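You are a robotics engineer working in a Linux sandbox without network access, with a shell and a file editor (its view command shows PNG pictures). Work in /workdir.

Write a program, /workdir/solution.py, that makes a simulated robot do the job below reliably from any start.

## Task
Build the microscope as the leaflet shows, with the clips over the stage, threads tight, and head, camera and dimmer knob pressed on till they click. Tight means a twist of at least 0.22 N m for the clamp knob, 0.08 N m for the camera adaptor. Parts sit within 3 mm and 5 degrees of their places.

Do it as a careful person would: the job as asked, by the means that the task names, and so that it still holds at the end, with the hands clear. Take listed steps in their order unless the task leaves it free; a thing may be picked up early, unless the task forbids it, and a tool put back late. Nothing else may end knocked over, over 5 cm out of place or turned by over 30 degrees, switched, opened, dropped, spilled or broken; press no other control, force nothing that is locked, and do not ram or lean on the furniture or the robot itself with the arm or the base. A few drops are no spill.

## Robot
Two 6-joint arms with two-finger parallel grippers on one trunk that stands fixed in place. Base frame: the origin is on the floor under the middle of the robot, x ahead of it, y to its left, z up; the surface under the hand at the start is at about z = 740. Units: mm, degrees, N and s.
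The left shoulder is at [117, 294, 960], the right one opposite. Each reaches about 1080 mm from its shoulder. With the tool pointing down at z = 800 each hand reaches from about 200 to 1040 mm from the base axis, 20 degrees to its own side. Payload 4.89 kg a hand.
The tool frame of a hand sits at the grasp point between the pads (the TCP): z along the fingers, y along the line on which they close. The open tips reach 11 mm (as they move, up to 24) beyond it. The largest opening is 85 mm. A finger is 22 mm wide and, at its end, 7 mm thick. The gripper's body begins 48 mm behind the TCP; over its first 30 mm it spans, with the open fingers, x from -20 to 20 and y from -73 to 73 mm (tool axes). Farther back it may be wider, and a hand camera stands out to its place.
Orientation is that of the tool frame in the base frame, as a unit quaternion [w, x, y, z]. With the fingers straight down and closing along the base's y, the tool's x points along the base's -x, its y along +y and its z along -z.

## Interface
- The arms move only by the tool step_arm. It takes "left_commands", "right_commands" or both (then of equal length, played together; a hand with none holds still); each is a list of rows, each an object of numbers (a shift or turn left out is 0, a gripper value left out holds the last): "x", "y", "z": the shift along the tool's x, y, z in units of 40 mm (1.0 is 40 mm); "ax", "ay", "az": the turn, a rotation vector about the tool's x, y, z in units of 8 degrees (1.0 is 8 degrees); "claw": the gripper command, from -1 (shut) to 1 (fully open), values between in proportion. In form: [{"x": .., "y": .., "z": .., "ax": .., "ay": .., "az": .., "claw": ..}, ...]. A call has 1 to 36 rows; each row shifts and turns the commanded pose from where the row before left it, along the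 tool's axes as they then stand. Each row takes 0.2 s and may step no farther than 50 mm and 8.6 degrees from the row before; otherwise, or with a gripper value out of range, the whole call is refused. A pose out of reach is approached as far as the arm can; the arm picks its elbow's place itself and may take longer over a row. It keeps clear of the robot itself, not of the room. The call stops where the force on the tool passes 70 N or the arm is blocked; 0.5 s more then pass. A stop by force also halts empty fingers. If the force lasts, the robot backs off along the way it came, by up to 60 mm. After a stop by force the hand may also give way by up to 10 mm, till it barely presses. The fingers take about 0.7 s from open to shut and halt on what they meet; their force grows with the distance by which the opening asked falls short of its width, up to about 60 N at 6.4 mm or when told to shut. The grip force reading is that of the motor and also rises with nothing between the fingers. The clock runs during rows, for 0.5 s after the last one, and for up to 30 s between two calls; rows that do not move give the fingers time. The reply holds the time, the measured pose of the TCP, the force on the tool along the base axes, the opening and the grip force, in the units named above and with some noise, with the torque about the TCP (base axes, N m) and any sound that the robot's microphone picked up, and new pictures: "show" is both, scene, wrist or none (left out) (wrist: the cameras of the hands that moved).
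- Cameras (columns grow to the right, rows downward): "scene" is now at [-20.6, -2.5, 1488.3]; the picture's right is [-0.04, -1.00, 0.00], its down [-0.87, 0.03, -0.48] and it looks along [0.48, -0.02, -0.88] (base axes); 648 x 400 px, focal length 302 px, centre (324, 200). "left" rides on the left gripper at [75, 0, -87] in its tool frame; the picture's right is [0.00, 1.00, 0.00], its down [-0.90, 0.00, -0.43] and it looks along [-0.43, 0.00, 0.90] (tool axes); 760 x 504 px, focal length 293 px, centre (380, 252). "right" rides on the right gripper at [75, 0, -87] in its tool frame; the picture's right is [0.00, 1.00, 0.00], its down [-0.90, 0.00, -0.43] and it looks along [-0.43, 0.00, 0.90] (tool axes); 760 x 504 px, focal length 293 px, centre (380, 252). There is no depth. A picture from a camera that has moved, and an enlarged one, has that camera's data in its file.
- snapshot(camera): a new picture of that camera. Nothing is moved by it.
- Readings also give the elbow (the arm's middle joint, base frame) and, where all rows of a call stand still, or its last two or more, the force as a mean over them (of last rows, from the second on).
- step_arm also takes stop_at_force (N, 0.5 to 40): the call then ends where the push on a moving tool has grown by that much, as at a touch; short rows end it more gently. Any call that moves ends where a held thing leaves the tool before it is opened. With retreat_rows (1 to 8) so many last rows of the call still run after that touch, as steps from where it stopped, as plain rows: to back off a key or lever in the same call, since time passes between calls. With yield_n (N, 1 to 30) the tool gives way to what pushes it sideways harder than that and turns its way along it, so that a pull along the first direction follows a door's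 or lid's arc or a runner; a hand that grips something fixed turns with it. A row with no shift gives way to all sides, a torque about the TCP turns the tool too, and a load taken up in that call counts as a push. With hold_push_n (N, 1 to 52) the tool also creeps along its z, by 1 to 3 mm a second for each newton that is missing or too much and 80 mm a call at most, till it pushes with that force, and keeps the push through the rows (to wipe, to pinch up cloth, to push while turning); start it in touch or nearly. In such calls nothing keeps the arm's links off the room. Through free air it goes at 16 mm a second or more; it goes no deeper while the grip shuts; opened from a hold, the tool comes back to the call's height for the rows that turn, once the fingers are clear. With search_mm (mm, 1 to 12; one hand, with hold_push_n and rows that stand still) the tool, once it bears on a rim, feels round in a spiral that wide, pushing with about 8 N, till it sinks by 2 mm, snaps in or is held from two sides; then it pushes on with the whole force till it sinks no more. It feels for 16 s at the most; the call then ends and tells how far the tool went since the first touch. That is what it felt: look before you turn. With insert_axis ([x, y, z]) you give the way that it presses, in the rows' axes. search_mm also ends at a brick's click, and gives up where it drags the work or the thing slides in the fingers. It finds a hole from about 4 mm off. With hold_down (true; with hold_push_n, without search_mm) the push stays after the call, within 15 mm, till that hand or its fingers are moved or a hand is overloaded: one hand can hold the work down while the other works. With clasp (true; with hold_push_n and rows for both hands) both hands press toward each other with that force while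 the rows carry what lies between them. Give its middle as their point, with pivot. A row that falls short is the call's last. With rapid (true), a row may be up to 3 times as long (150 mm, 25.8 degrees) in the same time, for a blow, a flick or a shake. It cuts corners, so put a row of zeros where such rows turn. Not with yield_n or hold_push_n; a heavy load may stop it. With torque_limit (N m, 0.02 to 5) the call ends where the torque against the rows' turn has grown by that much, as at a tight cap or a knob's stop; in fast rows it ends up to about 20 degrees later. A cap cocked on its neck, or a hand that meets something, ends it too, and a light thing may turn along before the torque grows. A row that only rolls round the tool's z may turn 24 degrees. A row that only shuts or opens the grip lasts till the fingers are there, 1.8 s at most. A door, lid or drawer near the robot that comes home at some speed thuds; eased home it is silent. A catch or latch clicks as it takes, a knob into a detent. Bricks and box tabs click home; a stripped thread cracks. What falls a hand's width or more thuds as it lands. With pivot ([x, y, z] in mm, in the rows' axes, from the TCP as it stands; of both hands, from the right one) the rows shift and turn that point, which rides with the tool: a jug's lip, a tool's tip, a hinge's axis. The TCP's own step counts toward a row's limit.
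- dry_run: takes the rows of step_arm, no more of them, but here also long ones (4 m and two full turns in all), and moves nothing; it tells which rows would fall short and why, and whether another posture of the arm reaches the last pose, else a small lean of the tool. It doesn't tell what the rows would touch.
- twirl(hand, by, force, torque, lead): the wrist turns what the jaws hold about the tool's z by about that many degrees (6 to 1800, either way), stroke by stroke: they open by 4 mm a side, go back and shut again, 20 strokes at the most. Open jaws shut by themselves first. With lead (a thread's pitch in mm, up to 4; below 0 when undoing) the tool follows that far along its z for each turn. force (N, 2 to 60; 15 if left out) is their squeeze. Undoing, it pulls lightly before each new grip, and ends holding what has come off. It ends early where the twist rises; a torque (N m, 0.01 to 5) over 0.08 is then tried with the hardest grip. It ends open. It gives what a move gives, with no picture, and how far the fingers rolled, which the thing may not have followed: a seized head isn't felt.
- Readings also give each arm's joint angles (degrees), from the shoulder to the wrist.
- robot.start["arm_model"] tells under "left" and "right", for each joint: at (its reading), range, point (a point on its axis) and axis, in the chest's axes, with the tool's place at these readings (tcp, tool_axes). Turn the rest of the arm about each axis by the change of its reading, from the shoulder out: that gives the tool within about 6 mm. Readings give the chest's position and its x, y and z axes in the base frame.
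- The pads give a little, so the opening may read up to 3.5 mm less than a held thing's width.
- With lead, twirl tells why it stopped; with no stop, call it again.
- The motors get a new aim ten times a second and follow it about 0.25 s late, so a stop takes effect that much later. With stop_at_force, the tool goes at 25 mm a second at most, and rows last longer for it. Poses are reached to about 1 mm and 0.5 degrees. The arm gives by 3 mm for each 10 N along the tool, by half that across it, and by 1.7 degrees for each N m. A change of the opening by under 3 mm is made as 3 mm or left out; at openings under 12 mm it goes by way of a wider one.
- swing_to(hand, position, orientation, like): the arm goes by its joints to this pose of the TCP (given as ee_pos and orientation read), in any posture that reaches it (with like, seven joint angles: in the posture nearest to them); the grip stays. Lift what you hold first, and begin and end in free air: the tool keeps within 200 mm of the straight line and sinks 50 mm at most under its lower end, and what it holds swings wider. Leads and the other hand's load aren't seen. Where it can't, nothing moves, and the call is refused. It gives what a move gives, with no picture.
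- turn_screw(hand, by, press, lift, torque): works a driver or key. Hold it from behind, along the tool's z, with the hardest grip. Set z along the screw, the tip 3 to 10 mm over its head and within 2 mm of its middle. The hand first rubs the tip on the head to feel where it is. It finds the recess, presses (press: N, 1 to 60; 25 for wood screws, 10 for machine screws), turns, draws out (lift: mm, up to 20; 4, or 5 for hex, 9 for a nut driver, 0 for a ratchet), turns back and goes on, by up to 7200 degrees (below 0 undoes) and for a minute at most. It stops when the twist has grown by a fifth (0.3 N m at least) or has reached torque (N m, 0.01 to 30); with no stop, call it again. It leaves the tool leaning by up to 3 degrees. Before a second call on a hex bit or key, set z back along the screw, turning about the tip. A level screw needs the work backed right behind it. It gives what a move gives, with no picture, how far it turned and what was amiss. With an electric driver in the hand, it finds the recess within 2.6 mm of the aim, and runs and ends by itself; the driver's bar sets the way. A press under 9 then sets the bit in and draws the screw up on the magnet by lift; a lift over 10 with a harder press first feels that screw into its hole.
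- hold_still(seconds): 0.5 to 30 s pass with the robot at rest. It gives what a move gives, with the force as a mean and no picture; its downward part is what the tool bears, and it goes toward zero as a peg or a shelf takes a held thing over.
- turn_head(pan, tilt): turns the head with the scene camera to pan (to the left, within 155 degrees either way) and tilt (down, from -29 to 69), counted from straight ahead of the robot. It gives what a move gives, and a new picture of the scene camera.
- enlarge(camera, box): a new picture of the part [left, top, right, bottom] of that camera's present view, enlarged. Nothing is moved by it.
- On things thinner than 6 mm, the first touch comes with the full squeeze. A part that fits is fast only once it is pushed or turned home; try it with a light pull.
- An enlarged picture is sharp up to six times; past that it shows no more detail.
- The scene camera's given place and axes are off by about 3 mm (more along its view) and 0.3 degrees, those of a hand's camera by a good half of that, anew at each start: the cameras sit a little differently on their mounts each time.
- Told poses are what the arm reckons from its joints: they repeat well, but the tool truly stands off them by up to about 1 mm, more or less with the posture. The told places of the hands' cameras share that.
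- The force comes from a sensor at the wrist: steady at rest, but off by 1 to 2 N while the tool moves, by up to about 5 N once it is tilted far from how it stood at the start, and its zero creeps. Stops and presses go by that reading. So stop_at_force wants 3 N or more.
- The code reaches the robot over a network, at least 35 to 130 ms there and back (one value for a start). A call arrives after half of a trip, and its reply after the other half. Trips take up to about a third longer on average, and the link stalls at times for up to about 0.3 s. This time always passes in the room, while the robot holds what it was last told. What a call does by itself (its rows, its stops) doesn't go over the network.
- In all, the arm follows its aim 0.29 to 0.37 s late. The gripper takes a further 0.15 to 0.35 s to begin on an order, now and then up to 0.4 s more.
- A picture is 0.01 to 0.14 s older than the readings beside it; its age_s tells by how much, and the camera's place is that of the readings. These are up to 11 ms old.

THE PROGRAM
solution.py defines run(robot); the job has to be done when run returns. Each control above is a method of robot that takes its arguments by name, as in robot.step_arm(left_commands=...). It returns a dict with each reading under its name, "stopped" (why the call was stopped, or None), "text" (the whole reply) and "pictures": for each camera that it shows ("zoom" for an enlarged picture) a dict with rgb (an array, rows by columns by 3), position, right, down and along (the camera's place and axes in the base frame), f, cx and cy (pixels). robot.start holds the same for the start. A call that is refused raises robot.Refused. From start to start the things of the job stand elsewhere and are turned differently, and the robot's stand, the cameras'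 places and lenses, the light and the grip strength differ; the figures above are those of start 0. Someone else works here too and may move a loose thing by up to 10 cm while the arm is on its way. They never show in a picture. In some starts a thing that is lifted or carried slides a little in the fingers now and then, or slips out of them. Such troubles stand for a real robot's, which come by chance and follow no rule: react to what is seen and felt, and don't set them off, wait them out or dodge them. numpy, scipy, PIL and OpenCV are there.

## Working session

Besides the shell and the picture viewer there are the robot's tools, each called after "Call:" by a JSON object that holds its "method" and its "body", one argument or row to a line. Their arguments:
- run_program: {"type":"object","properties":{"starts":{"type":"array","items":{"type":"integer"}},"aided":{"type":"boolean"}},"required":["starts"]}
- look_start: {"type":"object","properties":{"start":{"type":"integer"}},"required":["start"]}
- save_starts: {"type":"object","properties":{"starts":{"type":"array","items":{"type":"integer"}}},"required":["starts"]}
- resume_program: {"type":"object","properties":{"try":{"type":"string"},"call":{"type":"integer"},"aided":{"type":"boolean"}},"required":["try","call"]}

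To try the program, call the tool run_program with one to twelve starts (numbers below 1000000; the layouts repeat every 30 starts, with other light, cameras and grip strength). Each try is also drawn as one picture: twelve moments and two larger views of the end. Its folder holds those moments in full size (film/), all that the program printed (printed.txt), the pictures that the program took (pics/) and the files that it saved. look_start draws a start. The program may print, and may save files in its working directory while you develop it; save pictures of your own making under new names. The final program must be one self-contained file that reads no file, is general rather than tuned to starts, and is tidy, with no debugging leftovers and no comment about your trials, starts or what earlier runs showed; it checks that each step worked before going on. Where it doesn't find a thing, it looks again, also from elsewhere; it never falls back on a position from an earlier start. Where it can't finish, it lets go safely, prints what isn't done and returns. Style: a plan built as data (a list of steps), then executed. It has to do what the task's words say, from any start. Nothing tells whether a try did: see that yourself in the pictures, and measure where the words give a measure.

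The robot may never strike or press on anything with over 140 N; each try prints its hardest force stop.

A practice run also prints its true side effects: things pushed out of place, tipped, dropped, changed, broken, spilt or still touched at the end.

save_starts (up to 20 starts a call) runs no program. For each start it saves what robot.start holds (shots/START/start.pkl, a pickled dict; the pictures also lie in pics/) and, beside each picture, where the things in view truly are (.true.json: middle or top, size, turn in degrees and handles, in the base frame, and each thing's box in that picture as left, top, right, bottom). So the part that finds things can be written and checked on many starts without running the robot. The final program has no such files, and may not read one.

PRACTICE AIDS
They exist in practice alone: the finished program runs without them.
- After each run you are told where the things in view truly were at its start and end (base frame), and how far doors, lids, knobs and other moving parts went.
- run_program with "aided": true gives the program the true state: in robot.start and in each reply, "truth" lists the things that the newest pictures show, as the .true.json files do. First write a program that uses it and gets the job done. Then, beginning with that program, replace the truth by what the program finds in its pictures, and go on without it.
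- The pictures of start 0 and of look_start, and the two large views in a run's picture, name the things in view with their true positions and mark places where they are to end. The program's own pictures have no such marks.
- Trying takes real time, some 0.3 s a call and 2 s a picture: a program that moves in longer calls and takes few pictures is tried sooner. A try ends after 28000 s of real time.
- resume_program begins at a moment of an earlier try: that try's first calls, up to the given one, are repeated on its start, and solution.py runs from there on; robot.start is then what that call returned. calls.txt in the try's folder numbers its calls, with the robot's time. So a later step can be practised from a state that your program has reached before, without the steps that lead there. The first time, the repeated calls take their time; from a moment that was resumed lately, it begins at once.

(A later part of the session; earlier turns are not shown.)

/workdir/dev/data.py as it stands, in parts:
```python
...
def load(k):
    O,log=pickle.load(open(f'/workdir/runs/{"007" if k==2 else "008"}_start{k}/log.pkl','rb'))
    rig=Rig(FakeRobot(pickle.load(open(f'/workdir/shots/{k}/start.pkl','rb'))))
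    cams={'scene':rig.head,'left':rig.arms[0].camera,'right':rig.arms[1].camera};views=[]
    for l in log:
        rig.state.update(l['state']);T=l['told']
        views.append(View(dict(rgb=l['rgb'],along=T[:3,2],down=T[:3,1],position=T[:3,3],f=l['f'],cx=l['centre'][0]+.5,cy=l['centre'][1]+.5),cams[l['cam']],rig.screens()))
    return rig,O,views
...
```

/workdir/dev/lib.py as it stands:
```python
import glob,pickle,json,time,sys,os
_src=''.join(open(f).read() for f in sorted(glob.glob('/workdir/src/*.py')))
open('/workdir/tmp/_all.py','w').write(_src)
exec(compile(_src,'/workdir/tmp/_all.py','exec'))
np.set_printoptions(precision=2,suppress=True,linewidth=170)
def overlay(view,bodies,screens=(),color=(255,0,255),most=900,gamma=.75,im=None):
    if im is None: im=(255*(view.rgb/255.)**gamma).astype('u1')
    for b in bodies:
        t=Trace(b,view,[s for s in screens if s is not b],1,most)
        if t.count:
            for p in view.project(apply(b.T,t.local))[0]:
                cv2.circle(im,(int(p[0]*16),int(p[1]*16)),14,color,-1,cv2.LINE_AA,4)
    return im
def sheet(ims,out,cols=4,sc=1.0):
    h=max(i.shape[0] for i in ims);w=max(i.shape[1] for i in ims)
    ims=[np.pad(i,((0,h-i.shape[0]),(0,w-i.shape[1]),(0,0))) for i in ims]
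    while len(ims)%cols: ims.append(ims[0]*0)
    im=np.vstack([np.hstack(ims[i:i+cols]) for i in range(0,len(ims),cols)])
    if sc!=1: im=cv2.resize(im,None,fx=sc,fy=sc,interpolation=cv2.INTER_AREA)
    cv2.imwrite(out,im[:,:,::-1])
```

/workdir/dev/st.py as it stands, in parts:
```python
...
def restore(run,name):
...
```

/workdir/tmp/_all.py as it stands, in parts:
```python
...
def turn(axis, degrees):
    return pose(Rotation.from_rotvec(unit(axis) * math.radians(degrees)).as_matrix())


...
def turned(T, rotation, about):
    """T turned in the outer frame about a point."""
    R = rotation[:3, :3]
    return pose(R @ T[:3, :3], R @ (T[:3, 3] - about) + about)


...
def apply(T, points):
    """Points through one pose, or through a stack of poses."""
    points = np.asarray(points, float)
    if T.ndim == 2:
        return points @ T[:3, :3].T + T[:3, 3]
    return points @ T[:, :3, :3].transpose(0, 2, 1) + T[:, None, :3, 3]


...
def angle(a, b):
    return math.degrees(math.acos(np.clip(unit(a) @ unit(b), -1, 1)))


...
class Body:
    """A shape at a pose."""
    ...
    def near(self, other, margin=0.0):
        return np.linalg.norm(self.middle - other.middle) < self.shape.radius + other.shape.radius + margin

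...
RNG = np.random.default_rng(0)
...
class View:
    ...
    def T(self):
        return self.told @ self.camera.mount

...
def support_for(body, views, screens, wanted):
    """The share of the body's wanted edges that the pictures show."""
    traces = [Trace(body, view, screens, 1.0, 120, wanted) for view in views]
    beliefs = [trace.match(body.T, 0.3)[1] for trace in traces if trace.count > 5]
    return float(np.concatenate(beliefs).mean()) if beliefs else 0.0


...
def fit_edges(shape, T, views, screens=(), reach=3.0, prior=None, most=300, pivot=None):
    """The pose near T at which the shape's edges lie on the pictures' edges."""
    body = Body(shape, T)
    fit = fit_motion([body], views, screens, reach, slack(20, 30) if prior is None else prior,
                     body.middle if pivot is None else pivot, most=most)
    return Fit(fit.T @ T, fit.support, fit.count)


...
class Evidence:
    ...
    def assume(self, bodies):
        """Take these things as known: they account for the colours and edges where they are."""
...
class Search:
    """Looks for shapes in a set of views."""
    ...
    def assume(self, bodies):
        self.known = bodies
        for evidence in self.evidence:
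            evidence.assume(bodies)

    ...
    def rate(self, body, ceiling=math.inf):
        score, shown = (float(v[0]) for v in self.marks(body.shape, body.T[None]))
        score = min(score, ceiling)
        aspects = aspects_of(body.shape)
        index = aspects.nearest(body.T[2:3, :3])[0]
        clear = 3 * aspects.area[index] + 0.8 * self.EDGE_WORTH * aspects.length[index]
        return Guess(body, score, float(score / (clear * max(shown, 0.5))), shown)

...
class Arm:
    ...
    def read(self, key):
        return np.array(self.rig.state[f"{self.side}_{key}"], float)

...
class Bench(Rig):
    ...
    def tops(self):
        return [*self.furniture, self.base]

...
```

View /workdir/tmp/a.png

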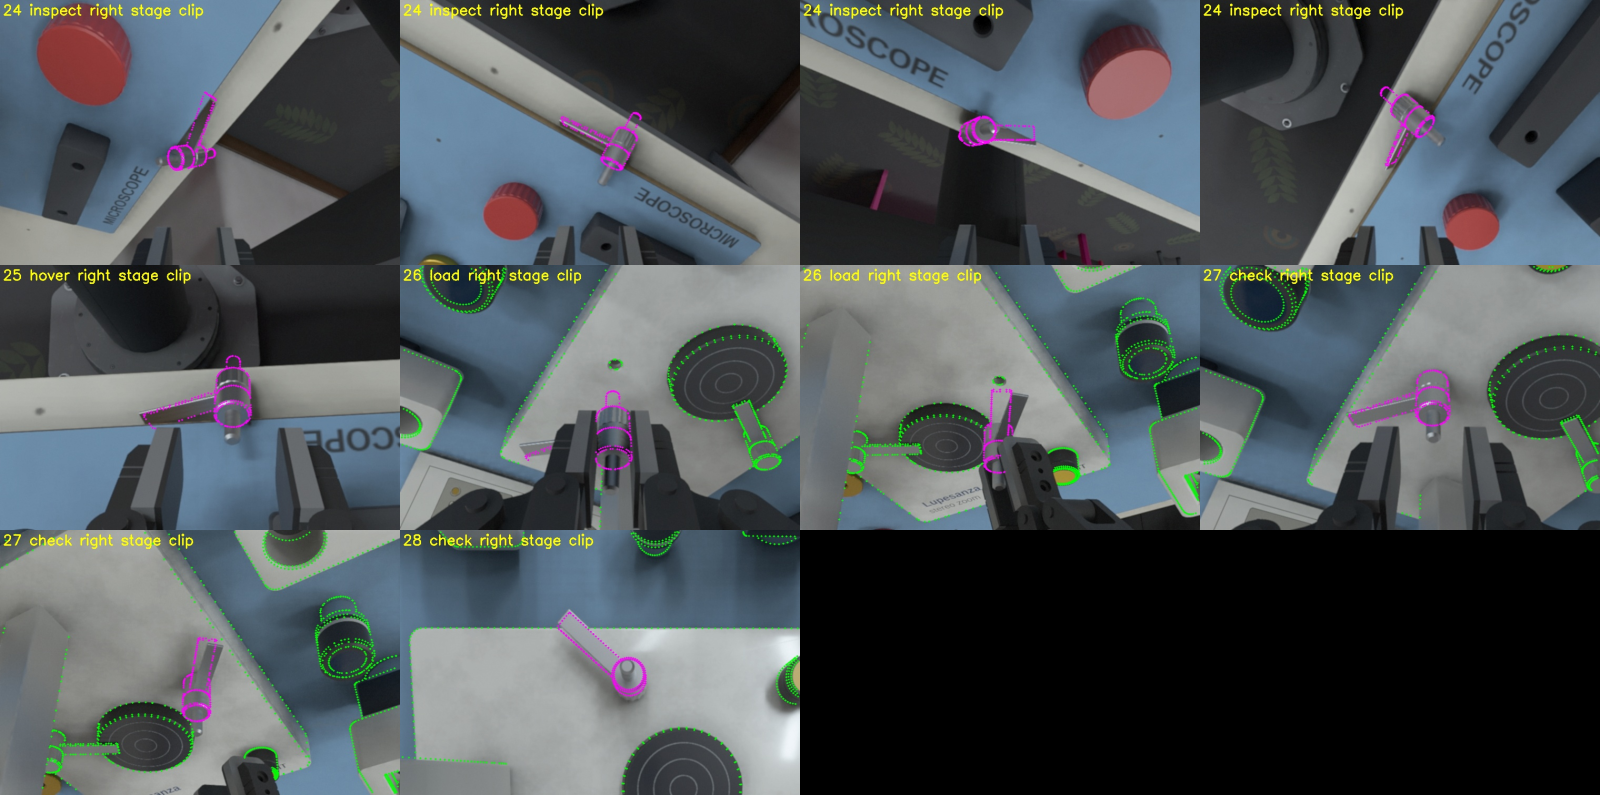

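```bash
cd /workdir && grep -n "cKDTree" src/*.py | head; cat > dev/t7.py <<'E'
exec(open('/workdir/dev/st.py').read())
import re
cases=[]
for d in sorted(glob.glob('/workdir/runs/01[6-9]_start*')):
    run=os.path.basename(d);step=''
    for l in open(d+'/log.txt'):
        if l.startswith('== '): step=l
        m=re.search(r' inspect (True|False) \[[^]]*\] ([\d.]+) .*\[(\d+)\]$',l.strip())
        if m and (m.group(1)=='True' or run=='019_start35' and int(m.group(3))<46) and (float(m.group(2))>10 or 'clip' in step or RNG.random()<.1): cases.append((run,int(m.group(3))))
k=int(sys.argv[1])
def own(body,rival,views,screens):
    wanted=cKDTree(apply(rival.T,rival.shape.edges)).query(apply(body.T,body.shape.edges))[0]>2.0
    return support_for(body,views,screens,wanted)
for run,n in cases[k::2]:
    job=restore(run,f'n{n:03d}');P=pickle.load(open(f'/workdir/runs/{run}/n{n:03d}.pkl','rb'))
    part=job.noted[0];shape=part.shape
    if shape.flips: continue
    c=[t for t in P['truth'] or [] if t['name']==shape.name and 'centre' in t]
    t=min(c,key=lambda t:np.linalg.norm(part.middle-t['centre'])) if c else {}
    others=[b for b in job.bodies if not(b.shape is shape and np.linalg.norm(b.T[:3,3]-part.T[:3,3])<1)]
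    screens=[b for b in others if b.near(part,60)]
    search=Search(job.views,job.tops());search.assume(others)
    a=fit_edges(shape,part.T,job.views,screens,3.);b=fit_edges(shape,turned(a.T,turn(a.T[:3,0],180),apply(a.T,shape.balance)),job.views,screens,4.)
    A,B=Body(shape,a.T),Body(shape,b.T);ga,gb=search.rate(A),search.rate(B)
    print(f"{shape.name:14s} {run[:3]}_{run[9:]} {n} v{len(job.views)} tilt {angle(a.T[:3,2],Z):.0f}/{t.get('tilt')} sup {a.support:.2f} {b.support:.2f} merit {ga.merit:.2f} {gb.merit:.2f} own {own(A,B,job.views,screens):.2f} {own(B,A,job.views,screens):.2f}",flush=True)
E
(OMP_NUM_THREADS=1 python dev/t7.py 0 > tmp/o0.txt & OMP_NUM_THREADS=1 python dev/t7.py 1 > tmp/o1.txt; wait); cat tmp/o0.txt tmp/o1.txt | sort > tmp/o.txt; wc -l tmp/o.txt; grep "stage clip" tmp/o.txt | cut -c15- | awk '{ if ($13-$14<0.25 || $10<0.2) print }'; echo; grep -v "stage clip" tmp/o.txt | awk '{n=NF; if ($(n-1)-$n<0.1 || $(n-4)<0.2) print}'
```

```text
src/a_geo.py:11:from scipy.spatial import ConvexHull, cKDTree
255 tmp/o.txt
 016_11 9 v2 tilt 90/90 sup 0.29 0.19 merit 0.32 0.16 own 0.16 0.02
 016_12 15 v2 tilt 88/90 sup 0.24 0.26 merit 0.36 0.15 own 0.24 0.15
 016_12 17 v2 tilt 31/31 sup 0.39 0.26 merit 0.50 0.38 own 0.24 0.03
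 016_12 19 v2 tilt 32/31 sup 0.25 0.22 merit 0.23 0.12 own 0.01 0.07
 016_12 9 v2 tilt 92/90 sup 0.29 0.20 merit 0.33 0.13 own 0.24 0.12
 016_7 11 v2 tilt 90/90 sup 0.29 0.22 merit 0.33 0.17 own 0.28 0.11
 016_7 17 v2 tilt 90/90 sup 0.30 0.19 merit 0.30 0.20 own 0.24 0.02
 016_7 19 v2 tilt 91/90 sup 0.34 0.21 merit 0.45 0.23 own 0.28 0.10
 016_8 10 v2 tilt 90/90 sup 0.31 0.26 merit 0.39 0.22 own 0.20 0.15
 016_8 12 v2 tilt 90/90 sup 0.28 0.18 merit 0.37 0.12 own 0.29 0.13
 016_8 20 v2 tilt 93/90 sup 0.21 0.17 merit 0.45 0.21 own 0.09 0.08
 016_9 11 v2 tilt 91/90 sup 0.28 0.21 merit 0.30 0.14 own 0.25 0.22
 016_9 19 v2 tilt 92/90 sup 0.30 0.22 merit 0.33 0.03 own 0.34 0.21
 016_9 9 v2 tilt 91/90 sup 0.27 0.22 merit 0.35 0.20 own 0.31 0.22
 017_10 27 v2 tilt 90/90 sup 0.32 0.21 merit 0.35 0.22 own 0.29 0.20
 017_10 29 v2 tilt 89/90 sup 0.27 0.18 merit 0.38 0.29 own 0.33 0.14
 017_10 35 v2 tilt 75/90 sup 0.21 0.16 merit 0.48 0.41 own 0.19 0.10
 017_10 37 v2 tilt 90/90 sup 0.31 0.24 merit 0.38 0.36 own 0.31 0.27
 017_10 39 v2 tilt 91/90 sup 0.26 0.20 merit 0.32 0.23 own 0.23 0.08
 017_14 10 v2 tilt 90/90 sup 0.36 0.24 merit 0.48 0.20 own 0.38 0.20
 017_14 16 v2 tilt 92/90 sup 0.35 0.27 merit 0.46 0.33 own 0.40 0.24
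 017_14 18 v2 tilt 90/90 sup 0.25 0.15 merit 0.34 0.15 own 0.16 0.05
 017_15 10 v2 tilt 93/90 sup 0.31 0.24 merit 0.42 0.27 own 0.25 0.19
 017_15 12 v2 tilt 89/90 sup 0.28 0.20 merit 0.37 0.16 own 0.20 0.02
 017_15 14 v2 tilt 90/90 sup 0.30 0.19 merit 0.36 0.15 own 0.23 0.02
 017_15 16 v2 tilt 90/90 sup 0.27 0.18 merit 0.30 0.14 own 0.26 0.10
 017_15 22 v2 tilt 88/90 sup 0.33 0.22 merit 0.33 0.22 own 0.35 0.10
 017_16 16 v2 tilt 90/90 sup 0.29 0.19 merit 0.40 0.15 own 0.32 0.08
 017_16 22 v2 tilt 91/90 sup 0.25 0.19 merit 0.33 0.18 own 0.30 0.11
 017_16 24 v2 tilt 91/90 sup 0.25 0.17 merit 0.30 0.05 own 0.27 0.10
 017_17 10 v2 tilt 19/18 sup 0.23 0.24 merit 0.33 0.30 own 0.19 0.04
 017_17 11 v2 tilt 18/18 sup 0.22 0.22 merit 0.32 0.29 own 0.18 0.06
 017_17 16 v2 tilt 18/18 sup 0.26 0.24 merit 0.34 0.24 own 0.22 0.07
 017_7 11 v2 tilt 91/90 sup 0.28 0.20 merit 0.32 0.13 own 0.18 0.05
 017_7 17 v2 tilt 90/90 sup 0.30 0.19 merit 0.35 0.22 own 0.22 0.03
 017_7 19 v2 tilt 90/90 sup 0.35 0.23 merit 0.36 0.14 own 0.33 0.19
 017_7 9 v2 tilt 89/90 sup 0.25 0.23 merit 0.29 0.23 own 0.25 0.15
 018_10 38 v2 tilt 88/90 sup 0.31 0.27 merit 0.37 0.32 own 0.25 0.20
 018_10 40 v2 tilt 79/90 sup 0.26 0.23 merit 0.36 0.21 own 0.29 0.18
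 018_10 42 v2 tilt 90/90 sup 0.36 0.21 merit 0.45 0.28 own 0.21 0.01
 018_33 18 v2 tilt 85/90 sup 0.26 0.18 merit 0.32 0.13 own 0.31 0.15
 018_33 9 v2 tilt 90/90 sup 0.33 0.20 merit 0.30 0.20 own 0.28 0.17
 018_39 10 v2 tilt 91/90 sup 0.27 0.23 merit 0.43 0.22 own 0.32 0.21
 018_39 12 v2 tilt 90/90 sup 0.31 0.21 merit 0.28 0.16 own 0.19 0.11
 018_39 20 v2 tilt 91/90 sup 0.33 0.25 merit 0.51 0.32 own 0.28 0.04
 018_39 22 v2 tilt 91/90 sup 0.35 0.20 merit 0.38 0.19 own 0.27 0.03
 018_44 15 v2 tilt 91/90 sup 0.40 0.30 merit 0.48 0.36 own 0.49 0.27
 018_44 17 v2 tilt 90/90 sup 0.28 0.18 merit 0.31 0.12 own 0.27 0.10
 018_44 9 v2 tilt 91/90 sup 0.38 0.25 merit 0.37 0.21 own 0.44 0.20
 018_7 11 v2 tilt 82/90 sup 0.24 0.23 merit 0.29 0.16 own 0.33 0.15
 018_7 18 v2 tilt 91/90 sup 0.28 0.18 merit 0.36 0.19 own 0.23 0.12
 018_7 20 v2 tilt 90/90 sup 0.29 0.18 merit 0.30 0.14 own 0.19 0.07
 018_7 9 v2 tilt 88/90 sup 0.27 0.19 merit 0.36 0.26 own 0.32 0.14
 019_18 14 v2 tilt 89/90 sup 0.34 0.21 merit 0.42 0.19 own 0.35 0.18
 019_18 16 v2 tilt 90/90 sup 0.24 0.18 merit 0.37 0.18 own 0.20 0.09
 019_18 18 v2 tilt 90/90 sup 0.30 0.22 merit 0.30 0.20 own 0.30 0.22
 019_18 26 v2 tilt 90/90 sup 0.26 0.19 merit 0.30 0.20 own 0.11 0.04
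 019_31 11 v2 tilt 90/90 sup 0.33 0.21 merit 0.34 0.17 own 0.27 0.17
 019_31 19 v2 tilt 74/90 sup 0.22 0.18 merit 0.35 0.25 own 0.30 0.21
 019_31 23 v2 tilt 92/90 sup 0.25 0.21 merit 0.46 0.22 own 0.25 0.11
 019_31 9 v2 tilt 89/90 sup 0.31 0.19 merit 0.47 0.07 own 0.31 0.16
 019_35 11 v2 tilt 92/90 sup 0.28 0.22 merit 0.48 0.22 own 0.28 0.11
 019_35 13 v2 tilt 92/90 sup 0.25 0.18 merit 0.33 0.13 own 0.28 0.16
 019_35 21 v2 tilt 53/127 sup 0.21 0.20 merit 0.23 0.33 own 0.02 0.19
 019_35 22 v4 tilt 56/127 sup 0.16 0.20 merit 0.21 0.27 own 0.02 0.16
 019_35 23 v2 tilt 60/127 sup 0.21 0.22 merit 0.13 0.25 own 0.21 0.21
 019_35 24 v4 tilt 54/127 sup 0.25 0.21 merit 0.13 0.28 own 0.06 0.21
 019_35 42 v2 tilt 28/180 sup 0.14 0.12 merit -0.14 -0.16 own 0.15 0.06
 019_35 43 v4 tilt 5/180 sup 0.14 0.08 merit -0.06 -0.14 own 0.15 0.06
 019_35 44 v2 tilt 180/180 sup 0.33 0.24 merit 0.10 0.05 own 0.36 0.00
 019_35 45 v4 tilt 180/180 sup 0.29 0.19 merit 0.07 0.02 own 0.35 0.00
 019_35 47 v2 tilt 77/180 sup 0.16 0.25 merit 0.31 0.03 own 0.04 0.20
 019_35 65 v4 tilt 69/180 sup 0.41 0.56 merit 0.23 0.09 own 0.05 0.34
 019_35 68 v2 tilt 90/180 sup 0.26 0.12 merit 0.17 0.08 own 0.23 0.12
 019_35 69 v2 tilt 61/180 sup 0.35 0.18 merit 0.19 0.07 own 0.01 0.10
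 019_35 72 v2 tilt 106/180 sup 0.19 0.05 merit 0.25 -0.07 own 0.22 0.03
 019_42 19 v2 tilt 84/90 sup 0.31 0.24 merit 0.28 0.12 own 0.21 0.08
 019_42 21 v2 tilt 90/90 sup 0.31 0.19 merit 0.36 0.10 own 0.24 0.07
 019_44 21 v2 tilt 74/90 sup 0.30 0.25 merit 0.40 0.27 own 0.27 0.29
 019_44 23 v2 tilt 91/90 sup 0.30 0.21 merit 0.35 0.17 own 0.28 0.10
 019_7 11 v2 tilt 90/90 sup 0.29 0.23 merit 0.33 0.16 own 0.30 0.09
 019_7 20 v2 tilt 88/90 sup 0.29 0.19 merit 0.36 0.21 own 0.19 0.03
 019_7 22 v2 tilt 90/90 sup 0.31 0.25 merit 0.35 0.16 own 0.34 0.17
 019_7 9 v2 tilt 90/90 sup 0.26 0.19 merit 0.44 0.17 own 0.12 0.12

camera adaptor 019_44 74 v2 tilt 87/None sup 0.61 0.00 merit 0.15 0.00 own 0.66 0.00
clamp knob     016_8 48 v2 tilt 28/None sup 0.36 0.30 merit 0.76 0.65 own 0.00 0.01
clamp knob     017_14 48 v2 tilt 3/None sup 0.33 0.33 merit 0.94 0.83 own 0.00 0.01
clamp knob     017_16 49 v2 tilt 33/None sup 0.25 0.28 merit 0.60 0.51 own 0.00 0.03
clamp knob     018_10 72 v2 tilt 1/None sup 0.38 0.34 merit 0.90 0.75 own 0.00 0.01
clamp knob     018_33 50 v2 tilt 1/None sup 0.34 0.28 merit 0.91 0.76 own 0.00 0.01
clamp knob     019_42 52 v2 tilt 1/None sup 0.36 0.29 merit 0.93 0.77 own 0.00 0.01
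dimmer knob    016_10 1 v2 tilt 103/90 sup 0.12 0.14 merit 0.17 0.04 own 0.04 0.08
dimmer knob    016_10 13 v4 tilt 119/90 sup 0.17 0.21 merit 0.24 0.08 own 0.01 0.01
dimmer knob    016_10 14 v2 tilt 87/90 sup 0.16 0.34 merit 0.21 0.33 own 0.23 0.30
dimmer knob    016_10 15 v2 tilt 89/90 sup 0.39 0.32 merit 0.25 0.13 own 0.00 0.00
dimmer knob    016_10 16 v2 tilt 77/90 sup 0.49 0.51 merit 0.23 0.27 own 0.00 0.00
dimmer knob    016_10 18 v2 tilt 77/90 sup 0.35 0.43 merit 0.21 0.25 own 0.35 0.51
dimmer knob    016_10 19 v2 tilt 83/90 sup 0.45 0.27 merit 0.11 0.04 own 0.58 0.36
dimmer knob    016_10 2 v2 tilt 97/90 sup 0.25 0.26 merit 0.31 0.29 own 0.29 0.22
dimmer knob    016_10 21 v2 tilt 80/90 sup 0.38 0.35 merit 0.19 0.22 own 0.00 0.00
dimmer knob    016_10 22 v2 tilt 131/90 sup 0.35 0.18 merit 0.22 0.01 own 0.27 0.30
dimmer knob    016_10 3 v2 tilt 120/90 sup 0.15 0.23 merit 0.18 0.17 own 0.03 0.35
dimmer knob    016_10 5 v2 tilt 101/90 sup 0.38 0.43 merit 0.24 0.32 own 0.00 0.00
dimmer knob    016_10 7 v4 tilt 134/90 sup 0.17 0.20 merit 0.27 -0.07 own 0.02 0.07
dimmer knob    017_10 1 v2 tilt 87/90 sup 0.19 0.21 merit 0.09 0.25 own 0.25 0.20
dimmer knob    017_10 10 v2 tilt 95/90 sup 0.21 0.23 merit 0.15 0.12 own 0.01 0.00
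dimmer knob    017_10 12 v2 tilt 91/90 sup 0.53 0.48 merit 0.67 0.64 own 0.02 0.76
dimmer knob    017_10 3 v4 tilt 89/90 sup 0.27 0.29 merit 0.25 0.29 own 0.00 0.00
dimmer knob    017_16 5 v2 tilt 35/36 sup 0.39 0.35 merit 0.44 0.07 own 0.00 0.03
dimmer knob    018_10 1 v2 tilt 77/90 sup 0.21 0.15 merit 0.17 0.15 own 0.19 0.23
dimmer knob    018_10 15 v2 tilt 88/90 sup 0.36 0.40 merit 0.16 0.17 own 0.27 0.30
dimmer knob    018_10 19 v2 tilt 92/90 sup 0.50 0.49 merit 0.81 0.61 own 0.40 0.77
dimmer knob    018_10 3 v4 tilt 109/90 sup 0.33 0.22 merit 0.14 0.15 own 0.52 0.39
dimmer knob    018_10 7 v4 tilt 140/90 sup 0.18 0.22 merit 0.16 -0.01 own 0.37 0.00
dimmer knob    018_10 9 v2 tilt 118/90 sup 0.23 0.22 merit 0.14 0.06 own 0.13 0.00
dimmer knob    019_18 1 v2 tilt 37/38 sup 0.50 0.50 merit 0.62 0.26 own 0.00 0.01
```

```bash
cd /workdir && ls && wc -l src/*.py && cat tmp/cfg.json && echo '{"bail":3600,"troubles":16}' > tmp/cfg.json && ls runs 2>/dev/null | tail -20
```

```text
dev
pics
runs
shots
solution.py
src
start0
tile.py
tmp
   114 src/a_geo.py
   347 src/b_shape.py
   102 src/c_kit.py
   142 src/d_arm.py
   214 src/e_view.py
   482 src/f_find.py
   305 src/g_motion.py
   332 src/h_bench.py
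   207 src/i_grasp.py
    53 src/j_plan.py
    94 src/k_job.py
   498 src/l_job.py
  2890 total
{"bail":3800,"troubles":16,"perch":{"44":[[9,[-55,0,-24]],[12,[-38,0,0]],[18,[37.7,-34,24.7]],[19,[5,0,7]]]}}
016_start8
016_start9
017_start10
017_start14
017_start15
017_start16
017_start17
017_start7
018_start10
018_start18
018_start33
018_start39
018_start44
018_start7
019_start18
019_start31
019_start35
019_start42
019_start44
019_start7
```

```bash
cd /workdir && cat src/h_bench.py
```

```text
# ---------------------------------------------------------------------------
# Keeping track of what lies on the bench
# ---------------------------------------------------------------------------

TABLE_TOP = 740.0
FAINT = 0.15        # a fit with less support than this is chance
ON_THE_MAT = {"table": shift(115), "leaflet": shift(79, 90, 10), "wall": shift(-100, 670)}
FITTINGS = ("clip rack", "tube rack", "eyepiece rack", "scrap tray")


def upright(T):
    return pose(turn(Z, heading(T[:3, 0]))[:3, :3], T[:3, 3])


def level(shifts, turns):
    """The slack of something that stays level and at its height."""
    return slack((shifts, shifts, 0.01), (0.01, 0.01, turns))


def base_poses(search, near, within):
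    """The likeliest poses of the microscope's base, which has the same outline half a turn round."""
    shape = KIT["base"]
    bodies = [guess.body for _ in range(2) for guess in search.guesses(shape, near, within)[:3]]
    poses = np.array([turned(body.T, turn(Z, yaw), body.middle) for body in bodies for yaw in (0, 180)])
    poses, scores = search.climb(shape, poses, np.geomspace(18, 1.5, 18), 20, 48)
    return poses[np.argsort(-scores)[:6]]


def ledge(point):
    """A level top that stands in for whatever bears a part up at this point."""
    return Body(KIT["mat"], shift(*point) @ shift(z=-10))


def righted(body):
    """A part that is the same upside down is taken to be the right way up."""
    if body.shape.flips and body.T[2, 2] < 0:
        body.T = turned(body.T, turn(body.T[:3, 0], 180), body.middle)
    return body


class Bench(Rig):
    """The robot's picture of the bench: furniture, loose parts and the parts that are built in."""

    def __init__(self, robot):
        super().__init__(robot)
        self.furniture, self.loose, self.built = [], [], {}
        self.mishaps = []       # arms and tool poses at which something went wrong

    @property
    def bodies(self):
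        return [*self.furniture, *self.built.values(), *self.loose]

    @property
    def base(self):
        return self.built["base"]

    @property
    def middle(self):
        return self.furniture[0].T[:3, 3] - 50 * X

    def others(self, part):
        return [body for body in self.bodies if body is not part]

    def tops(self):
        return [*self.furniture, self.base]

    def aloft(self, part):
        return part.bounds[0][2] > self.base.T[2, 3] + DECK + 25

    def clear_the_view(self):
        for arm in self.arms:
            arm.park()

    def _furnish(self, mat):
        self.furniture = [Body(KIT["mat"], mat), *(Body(KIT[name], mat @ T) for name, T in ON_THE_MAT.items())]

    def _mat_in(self, view):
        """The pose of the blue patches that together have the size of the mat, if there are such."""
        evidence = Evidence(view, TABLE_TOP)
        blue = cv2.morphologyEx(evidence.mat.astype(np.uint8), cv2.MORPH_OPEN, np.ones((2, 2)))
        labels = cv2.connectedComponents(cv2.dilate(blue, np.ones((5, 5))))[1] * blue
        counts, patches = np.bincount(labels[labels > 0], minlength=1), []
        for label in np.argsort(-counts)[:min((counts > 40).sum(), 8)]:
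            rays = evidence.rays(np.flatnonzero(labels == label))
            patches.append((view.eye + rays * ((TABLE_TOP + 10 - view.eye[2]) / rays[:, 2:]))[:, :2].astype(np.float32))
        for count in (1, 2, 3):
            for chosen in itertools.combinations(patches, count):
                centre, size, yaw = cv2.minAreaRect(np.concatenate(chosen))
                if np.allclose(sorted(size), (550, 630), rtol=0.12):
                    return shift(*centre, TABLE_TOP) @ turn(Z, wrap(yaw, 90))
        return None

    def find_base(self):
        for arm in self.arms:
            arm.slide(moved(arm.aim, max(0.0, 1150 - arm.aim[2, 3]) * Z), 200)
        self.clear_the_view()
        for x, y in ((450, 0), (600, 0), (450, 250), (450, -250)):
            view = self.face(np.array([x, y, TABLE_TOP]))
            mat = self._mat_in(view)
            if mat is None:
                continue
            self._furnish(mat)
            views = [view, self.picture(self.head, np.eye(4), self.middle, 480)]
            search, shape = Search(views, self.furniture), KIT["base"]
            fits = [fit_edges(shape, T, views[1:], (), 8, slack((20, 20, 0.5), (0.1, 0.1, 10)))
                    for T in base_poses(search, self.middle, 200)]
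            fit = max(fits, key=lambda fit: fit.support * search.rate(Body(shape, fit.T)).score)
            if fit.support > FAINT and search.rate(Body(shape, fit.T)).merit > Search.FAIR:
                self.built["base"] = Body(shape, fit.T)
                return
        raise Trouble("the microscope's base is not to be seen")

    def find_microscope(self):
        """Move all that is built to where the head's camera shows it now."""
        self.clear_the_view()
        near, built = self.base.middle, list(self.built.values())
        views = [self.face(near), self.picture(self.head, np.eye(4), near + 60 * Z, 480)]
        search = Search(views, self.furniture)
        motions = [np.eye(4)] + [upright(T) @ inverse(shift(z=T[2, 3] - self.base.T[2, 3]) @ self.base.T)
                                 for T in base_poses(search, near, 150)]
        fits = [fit_motion([Body(body.shape, motion @ body.T) for body in built], views[1:], (), 10.0, level(20, 10),
                           apply(motion, near), most=150) for motion in motions]
        fit, motion = max(zip(fits, motions), key=lambda pair: pair[0].support)
        self.note("microscope", [round(f.support, 2) for f in fits], apply(fit.T @ motion, near) - near)
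        if fit.support > 1.3 * fits[0].support:
            for body in built:
                body.T = upright(fit.T @ motion @ body.T)

    def viewpoints(self, arm, point, distance, wishes):
        """Tool poses that look at a point, nearest to the wished (yaw, lean) first, with what each costs."""
        choices = [(yaw + more_yaw, lean + more_lean, distance + farther,
                    abs(more_yaw) / 25 + abs(more_lean) / 12 + farther / 30)
                   for yaw, lean in wishes for more_yaw in (0, -25, 25) for more_lean in (0, -12, 12)
                   for farther in (0, 40, 90)]
        poses = np.array([arm.facing(point, *choice[:3]) for choice in choices])
        return poses, np.array([choice[3] for choice in choices])

    def go_to_best(self, arm, poses, costs):
        """Go to the cheapest of the poses that is clear; False if there is none."""
        poses = poses[np.argsort(costs, kind="stable")[:120]]
        return any(arm.follow(arm.route(T, margins=(18,))) for T in poses[arm.room(poses) > 20][:5])

    def go_look(self, arm, poses, costs, point, span):
        return arm.look(point, span) if self.go_to_best(arm, poses, costs) else None

    def calibrate(self):
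        """Find how each hand's camera sits, from close pictures of the base from all sides."""
        seen, self.loose = [], [Body(KIT["unseen parts"], self.furniture[1].T)]
        deck = apply(self.base.T, (-15, 0, DECK))
        for arm in self.arms:
            arm.other.park()
            arm.camera.mount = np.eye(4)
            wishes = [(yaw * arm.sign, lean) for yaw, lean in
                      ((-170, 20), (-90, 35), (-90, -20), (0, -20), (20, 15), (90, 30))]
            views = [self.go_look(arm, *self.viewpoints(arm, deck, 190, [wish]), deck, 170) for wish in wishes]
            base = Body(self.base.shape, self.base.T)
            if fit_mounts([base], [view for view in views if view], [], 8.0) < 0.3:
                raise Trouble(f"the {arm.side} hand's camera doesn't show the base as expected")
            seen.append(base.T)
        if gap(*seen)[0] > 6:
            raise Trouble("the hands' cameras don't agree on where the base stands")
        self.base.T = upright(between(*seen, [0.5])[0])

    def survey(self):
        """Pictures of the whole bench: from the head, and from both hands from several sides."""
        self.clear_the_view()
        self.face(self.middle)
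        views = [self.picture(self.head, np.eye(4), self.middle + (x, y, 0), 360)
                 for x in (-130, 130) for y in (-240, 240)]
        for arm in self.arms:
            stops = [(-30, 110, -90), (-10, 320, -90), (-130, 300, 0), (-120, 100, 0), (-20, 330, 90), (-20, 120, 90)]
            for x, y, yaw in stops + [(150, 230, 90), (140, 280, -45)] * (arm.side == "right"):
                point = self.middle + (x, y * arm.sign, 20)
                views.append(self.go_look(arm, *self.viewpoints(arm, point, 310, [(yaw * arm.sign, 0)]), point, 330))
            arm.park()
        return [view for view in views if view]

    def _settle_furniture(self, views):
        """With the base known, find how the head's camera sits and where the mat's edges are."""
        tiles = [view for view in views if view.camera is self.head]
        fit_mounts([], tiles, [], 6.0, fixed=[self.base])
        mat = self.furniture[0]
        mat = moved(mat.T, (self.base.T[2, 3] - 10 - mat.T[2, 3]) * Z)
        self._furnish(fit_edges(KIT["mat"], mat, views, [self.base, self.furniture[2]], 12, level(20, 3)).T)

    def _find_fittings(self, views):
        """Racks and tray stay where they are; the head hides the rack that it stands on."""
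        large = [KIT[name] for name in (*FITTINGS, "head", "focus arm", "ring light", "zoom body", "stage plate")]
        for guess in Search(views, self.tops()).find(large, self.tops(), self.middle, 450):
            if guess.body.shape.name in FITTINGS and guess.merit > Search.FAIR:
                self.furniture.append(guess.body)
            elif guess.body.shape.name == "head" and guess.body.T[2, 2] > 0.98:
                yaw = turn(Z, heading(guess.body.T[:3, 0]))
                self.furniture.append(Body(KIT["head rack"], moved(yaw, (*guess.body.T[:2, 3], self.base.T[2, 3]))))

    def take_stock(self, names, views=(), spurned=()):
        """Find the named parts, wherever they lie but where the spurned are; those that don't show are left out."""
        self.loose = [Body(KIT["unseen parts"], self.furniture[1].T)]
        views = [*views, *self.survey()]
        if len(self.furniture) == 1 + len(ON_THE_MAT):
            self._settle_furniture(views)
            self._find_fittings(views)
        search, fixed, sure = Search(views, self.tops()), [*self.furniture, *self.built.values(), *spurned], []
        for attempt, within in enumerate((450, 550, 650)):
            missing = without([KIT[name] for name in names], [body.shape for body in sure])
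            guesses = search.find(missing, fixed + sure, self.middle, within)
            self.loose = sure + [righted(guess.body) for guess in guesses]
            sure += [guess.body for guess in guesses if guess.merit > Search.FAIR + 0.05]
            if len(sure) == len(names) or attempt == 2 or attempt == 1 and len(self.loose) == len(names):
                return
            search.assume(fixed + sure)
            for spot in search.spots(self.middle, within, len(names) - len(sure) + 2 * attempt):
                search.add(self.look_round(spot, 2, 230, 240))

    def nearest_arm(self, point):
        return self.arms[0] if point[1] > 0 else self.arms[1]

    def look_round(self, point, count, distance, span, arm=None, eyes=(), part=None):
        """Close pictures of a point from sides that differ from one another and from the given eyes."""
        arm = arm or self.nearest_arm(point)
        arm.other.park()
        poses = np.array([arm.facing(point, yaw, lean, distance + farther) for yaw in range(0, 360, 30)
                          for lean in (-20, 5, 30) for farther in (0, 50)])
        q = arm.joints(poses)
        sights = (poses @ arm.camera.seat)[:, :3, 3] - point
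        lines = point + np.linspace(0.12, 1, 12)[:, None] * sights[:, None]
        blocked = clearance(lines, 8.0, self.others(part), 1.0) < 0
        views, eyes = [], list(eyes)
        for _ in range(count):
            alike = sum(np.maximum(45 - np.degrees(np.arccos((unit(sights) @ unit(eye - point)).clip(-1, 1))), 0)
                        for eye in eyes)
            costs = (np.abs(q - arm.joints(arm.aim[None])).max(1) / 60 + np.linalg.norm(sights, axis=1) / 50
                     + 4 * blocked + alike / 6)
            view = self.go_look(arm, poses, costs, point, span)
            if view is not None:
                views.append(view)
                eyes.append(view.eye)
        return views

    def watch(self, worker, marks, stops):
        """Put the other hand where it sees the marks from the side, clear of a hand that will go to the stops."""
        arm, point = worker.other, marks.mean(0)
        poses = np.array([arm.facing(point, yaw, lean, distance, 0.45) for yaw in range(0, 360, 15)
                          for lean in (15, 30, 45) for distance in (240, 310, 400)])
        poses = poses[arm.elbow_room(poses, [body for T in stops for body in worker.bodies(T)]) > 15]
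        if len(poses):
            eyes = (poses @ arm.camera.seat)[:, :3, 3]
            lines = marks[:, None] + np.geomspace(5, 220, 24)[:, None] * unit(eyes[:, None] - marks)[:, :, None]
            hidden = clearance(lines.reshape(-1, 24, 3), 1.0, self.bodies + worker.bodies(), 1.0) < 0
            alike = unit(eyes - point) @ unit((worker.tool @ worker.camera.seat)[:3, 3] - point)
            costs = (10 * hidden.reshape(len(poses), -1).mean(1) + 5 * alike ** 2 + 2 * unit(eyes - point)[:, 2] ** 2
                     + np.linalg.norm(eyes - point, axis=1) / 120
                     + np.abs(arm.joints(poses) - arm.joints(arm.aim[None])).max(1) / 150)
            with suppress(Trouble):
                if self.go_to_best(arm, poses, costs):
                    return
        arm.park()

    def track(self, views, screens, point, within, reach, prior):
        """Move the microscope, as far as it is built, to where the views show it."""
        fit = fit_motion(list(self.built.values()), views, screens, reach, prior, point, within)
        self.note("track", fit.support, fit.count, apply(fit.T, point) - point, rotvec(fit.T)[2])
        if fit.support > FAINT:
            for body in self.built.values():
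                body.T = upright(fit.T @ body.T)
        return fit

    def line_up(self, view, screens, point):
        """Shift a view so that it shows the microscope round a point where that is known to be."""
        fit = fit_motion(list(self.built.values()), [view], screens, 3.0, slack(1.2, 0.1), point, 70)
        self.note("line up", fit.support, fit.count, apply(fit.T, point) - point)
        if fit.support > FAINT:
            view.told = inverse(fit.T) @ view.told
        return view

    def seek(self, part):
        """Look for a part near where it was; False if it doesn't show there."""
        near = np.append(part.middle[:2], TABLE_TOP + 20)
        self.loose = [*without(self.loose, [part]), Body(KIT["unseen parts"], self.furniture[1].T)]
        try:
            views = self.look_round(near, 4, 290, 320, part=self.loose[-1])
        finally:
            self.loose[-1] = part
        guesses = views and Search(views, self.tops()).find([part.shape], self.others(part), near, 150)
        if guesses:
            part.T = righted(guesses[0].body).T
        return bool(guesses)

    def seek_aloft(self, part):
        """Look for a part on the microscope's own ledges; False if it doesn't show there."""
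        top = max(body.bounds[1][2] for body in self.built.values())
        near = np.append(apply(self.base.T, (35, 0, 0))[:2], top - 40)
        views = self.look_round(near, 4, 260, 260, part=part)
        if not views:
            return False
        search, guesses = Search(views, [ledge(near)]), []
        search.assume(self.others(part))
        for height in np.arange(top, self.base.T[2, 3] + DECK + 25, -14):
            search.ground = Ground([ledge((*near[:2], height))])
            guesses += search.guesses(part.shape, near, 90)[:2]
        guesses = [guess for guess in guesses if guess.merit > Search.FAIR and guess.views > 1.2
                   and self.aloft(guess.body) and not any(map(guess.body.overlaps, self.built.values()))]
        self.note("aloft", [(g.body.middle.round(), round(g.merit, 2), round(g.score), round(g.views, 1)) for g in sorted(guesses, key=lambda g: -g.score)[:4]], views=views, bodies=[g.body for g in sorted(guesses, key=lambda g: -g.score)[:1]])
        if guesses:
            part.T = righted(max(guesses, key=lambda guess: guess.score).body).T
        return bool(guesses)

    def recognise(self, part, views):
        """Put a loose part where close pictures show it; False if they don't show it about there."""
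        search = Search(views, [ledge((*part.middle[:2], part.bounds[0][2]))] if self.aloft(part) else self.tops())
        search.assume(self.others(part))
        guesses = [search.polish(part)]
        for _ in range(1 if guesses[0].merit > Search.SURE else 3):
            guesses += search.guesses(part.shape, part.middle, 25)
        top = max(guess.score for guess in guesses)
        rivals = []
        for guess in sorted(guesses, key=lambda guess: -guess.score):
            if guess.score > (0.7 if guess.merit > Search.FAIR else 0.5) * top and guess.merit > Search.POOR and not any(
                    np.all(np.less(part.shape.apart(righted(guess.body).T, other.T), (3, 12))) for other in rivals):
                rivals.append(righted(guess.body))
        if not rivals:
            return False
        screens = [body for body in self.others(part) if body.near(part, 60)]
        fits = [fit_edges(part.shape, body.T, views, screens, 3.0) for body in rivals[:6]]
        rated = [search.rate(Body(part.shape, fit.T)) for fit in fits]
        fit, guess = max(zip(fits, rated), key=lambda pair: pair[0].support * pair[1].score * (3.5 + pair[0].T[2, 2]))
        if guess.merit < 0.12 or fit.support < 0.18:
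            return False
        part.T = fit.T
        return True
```

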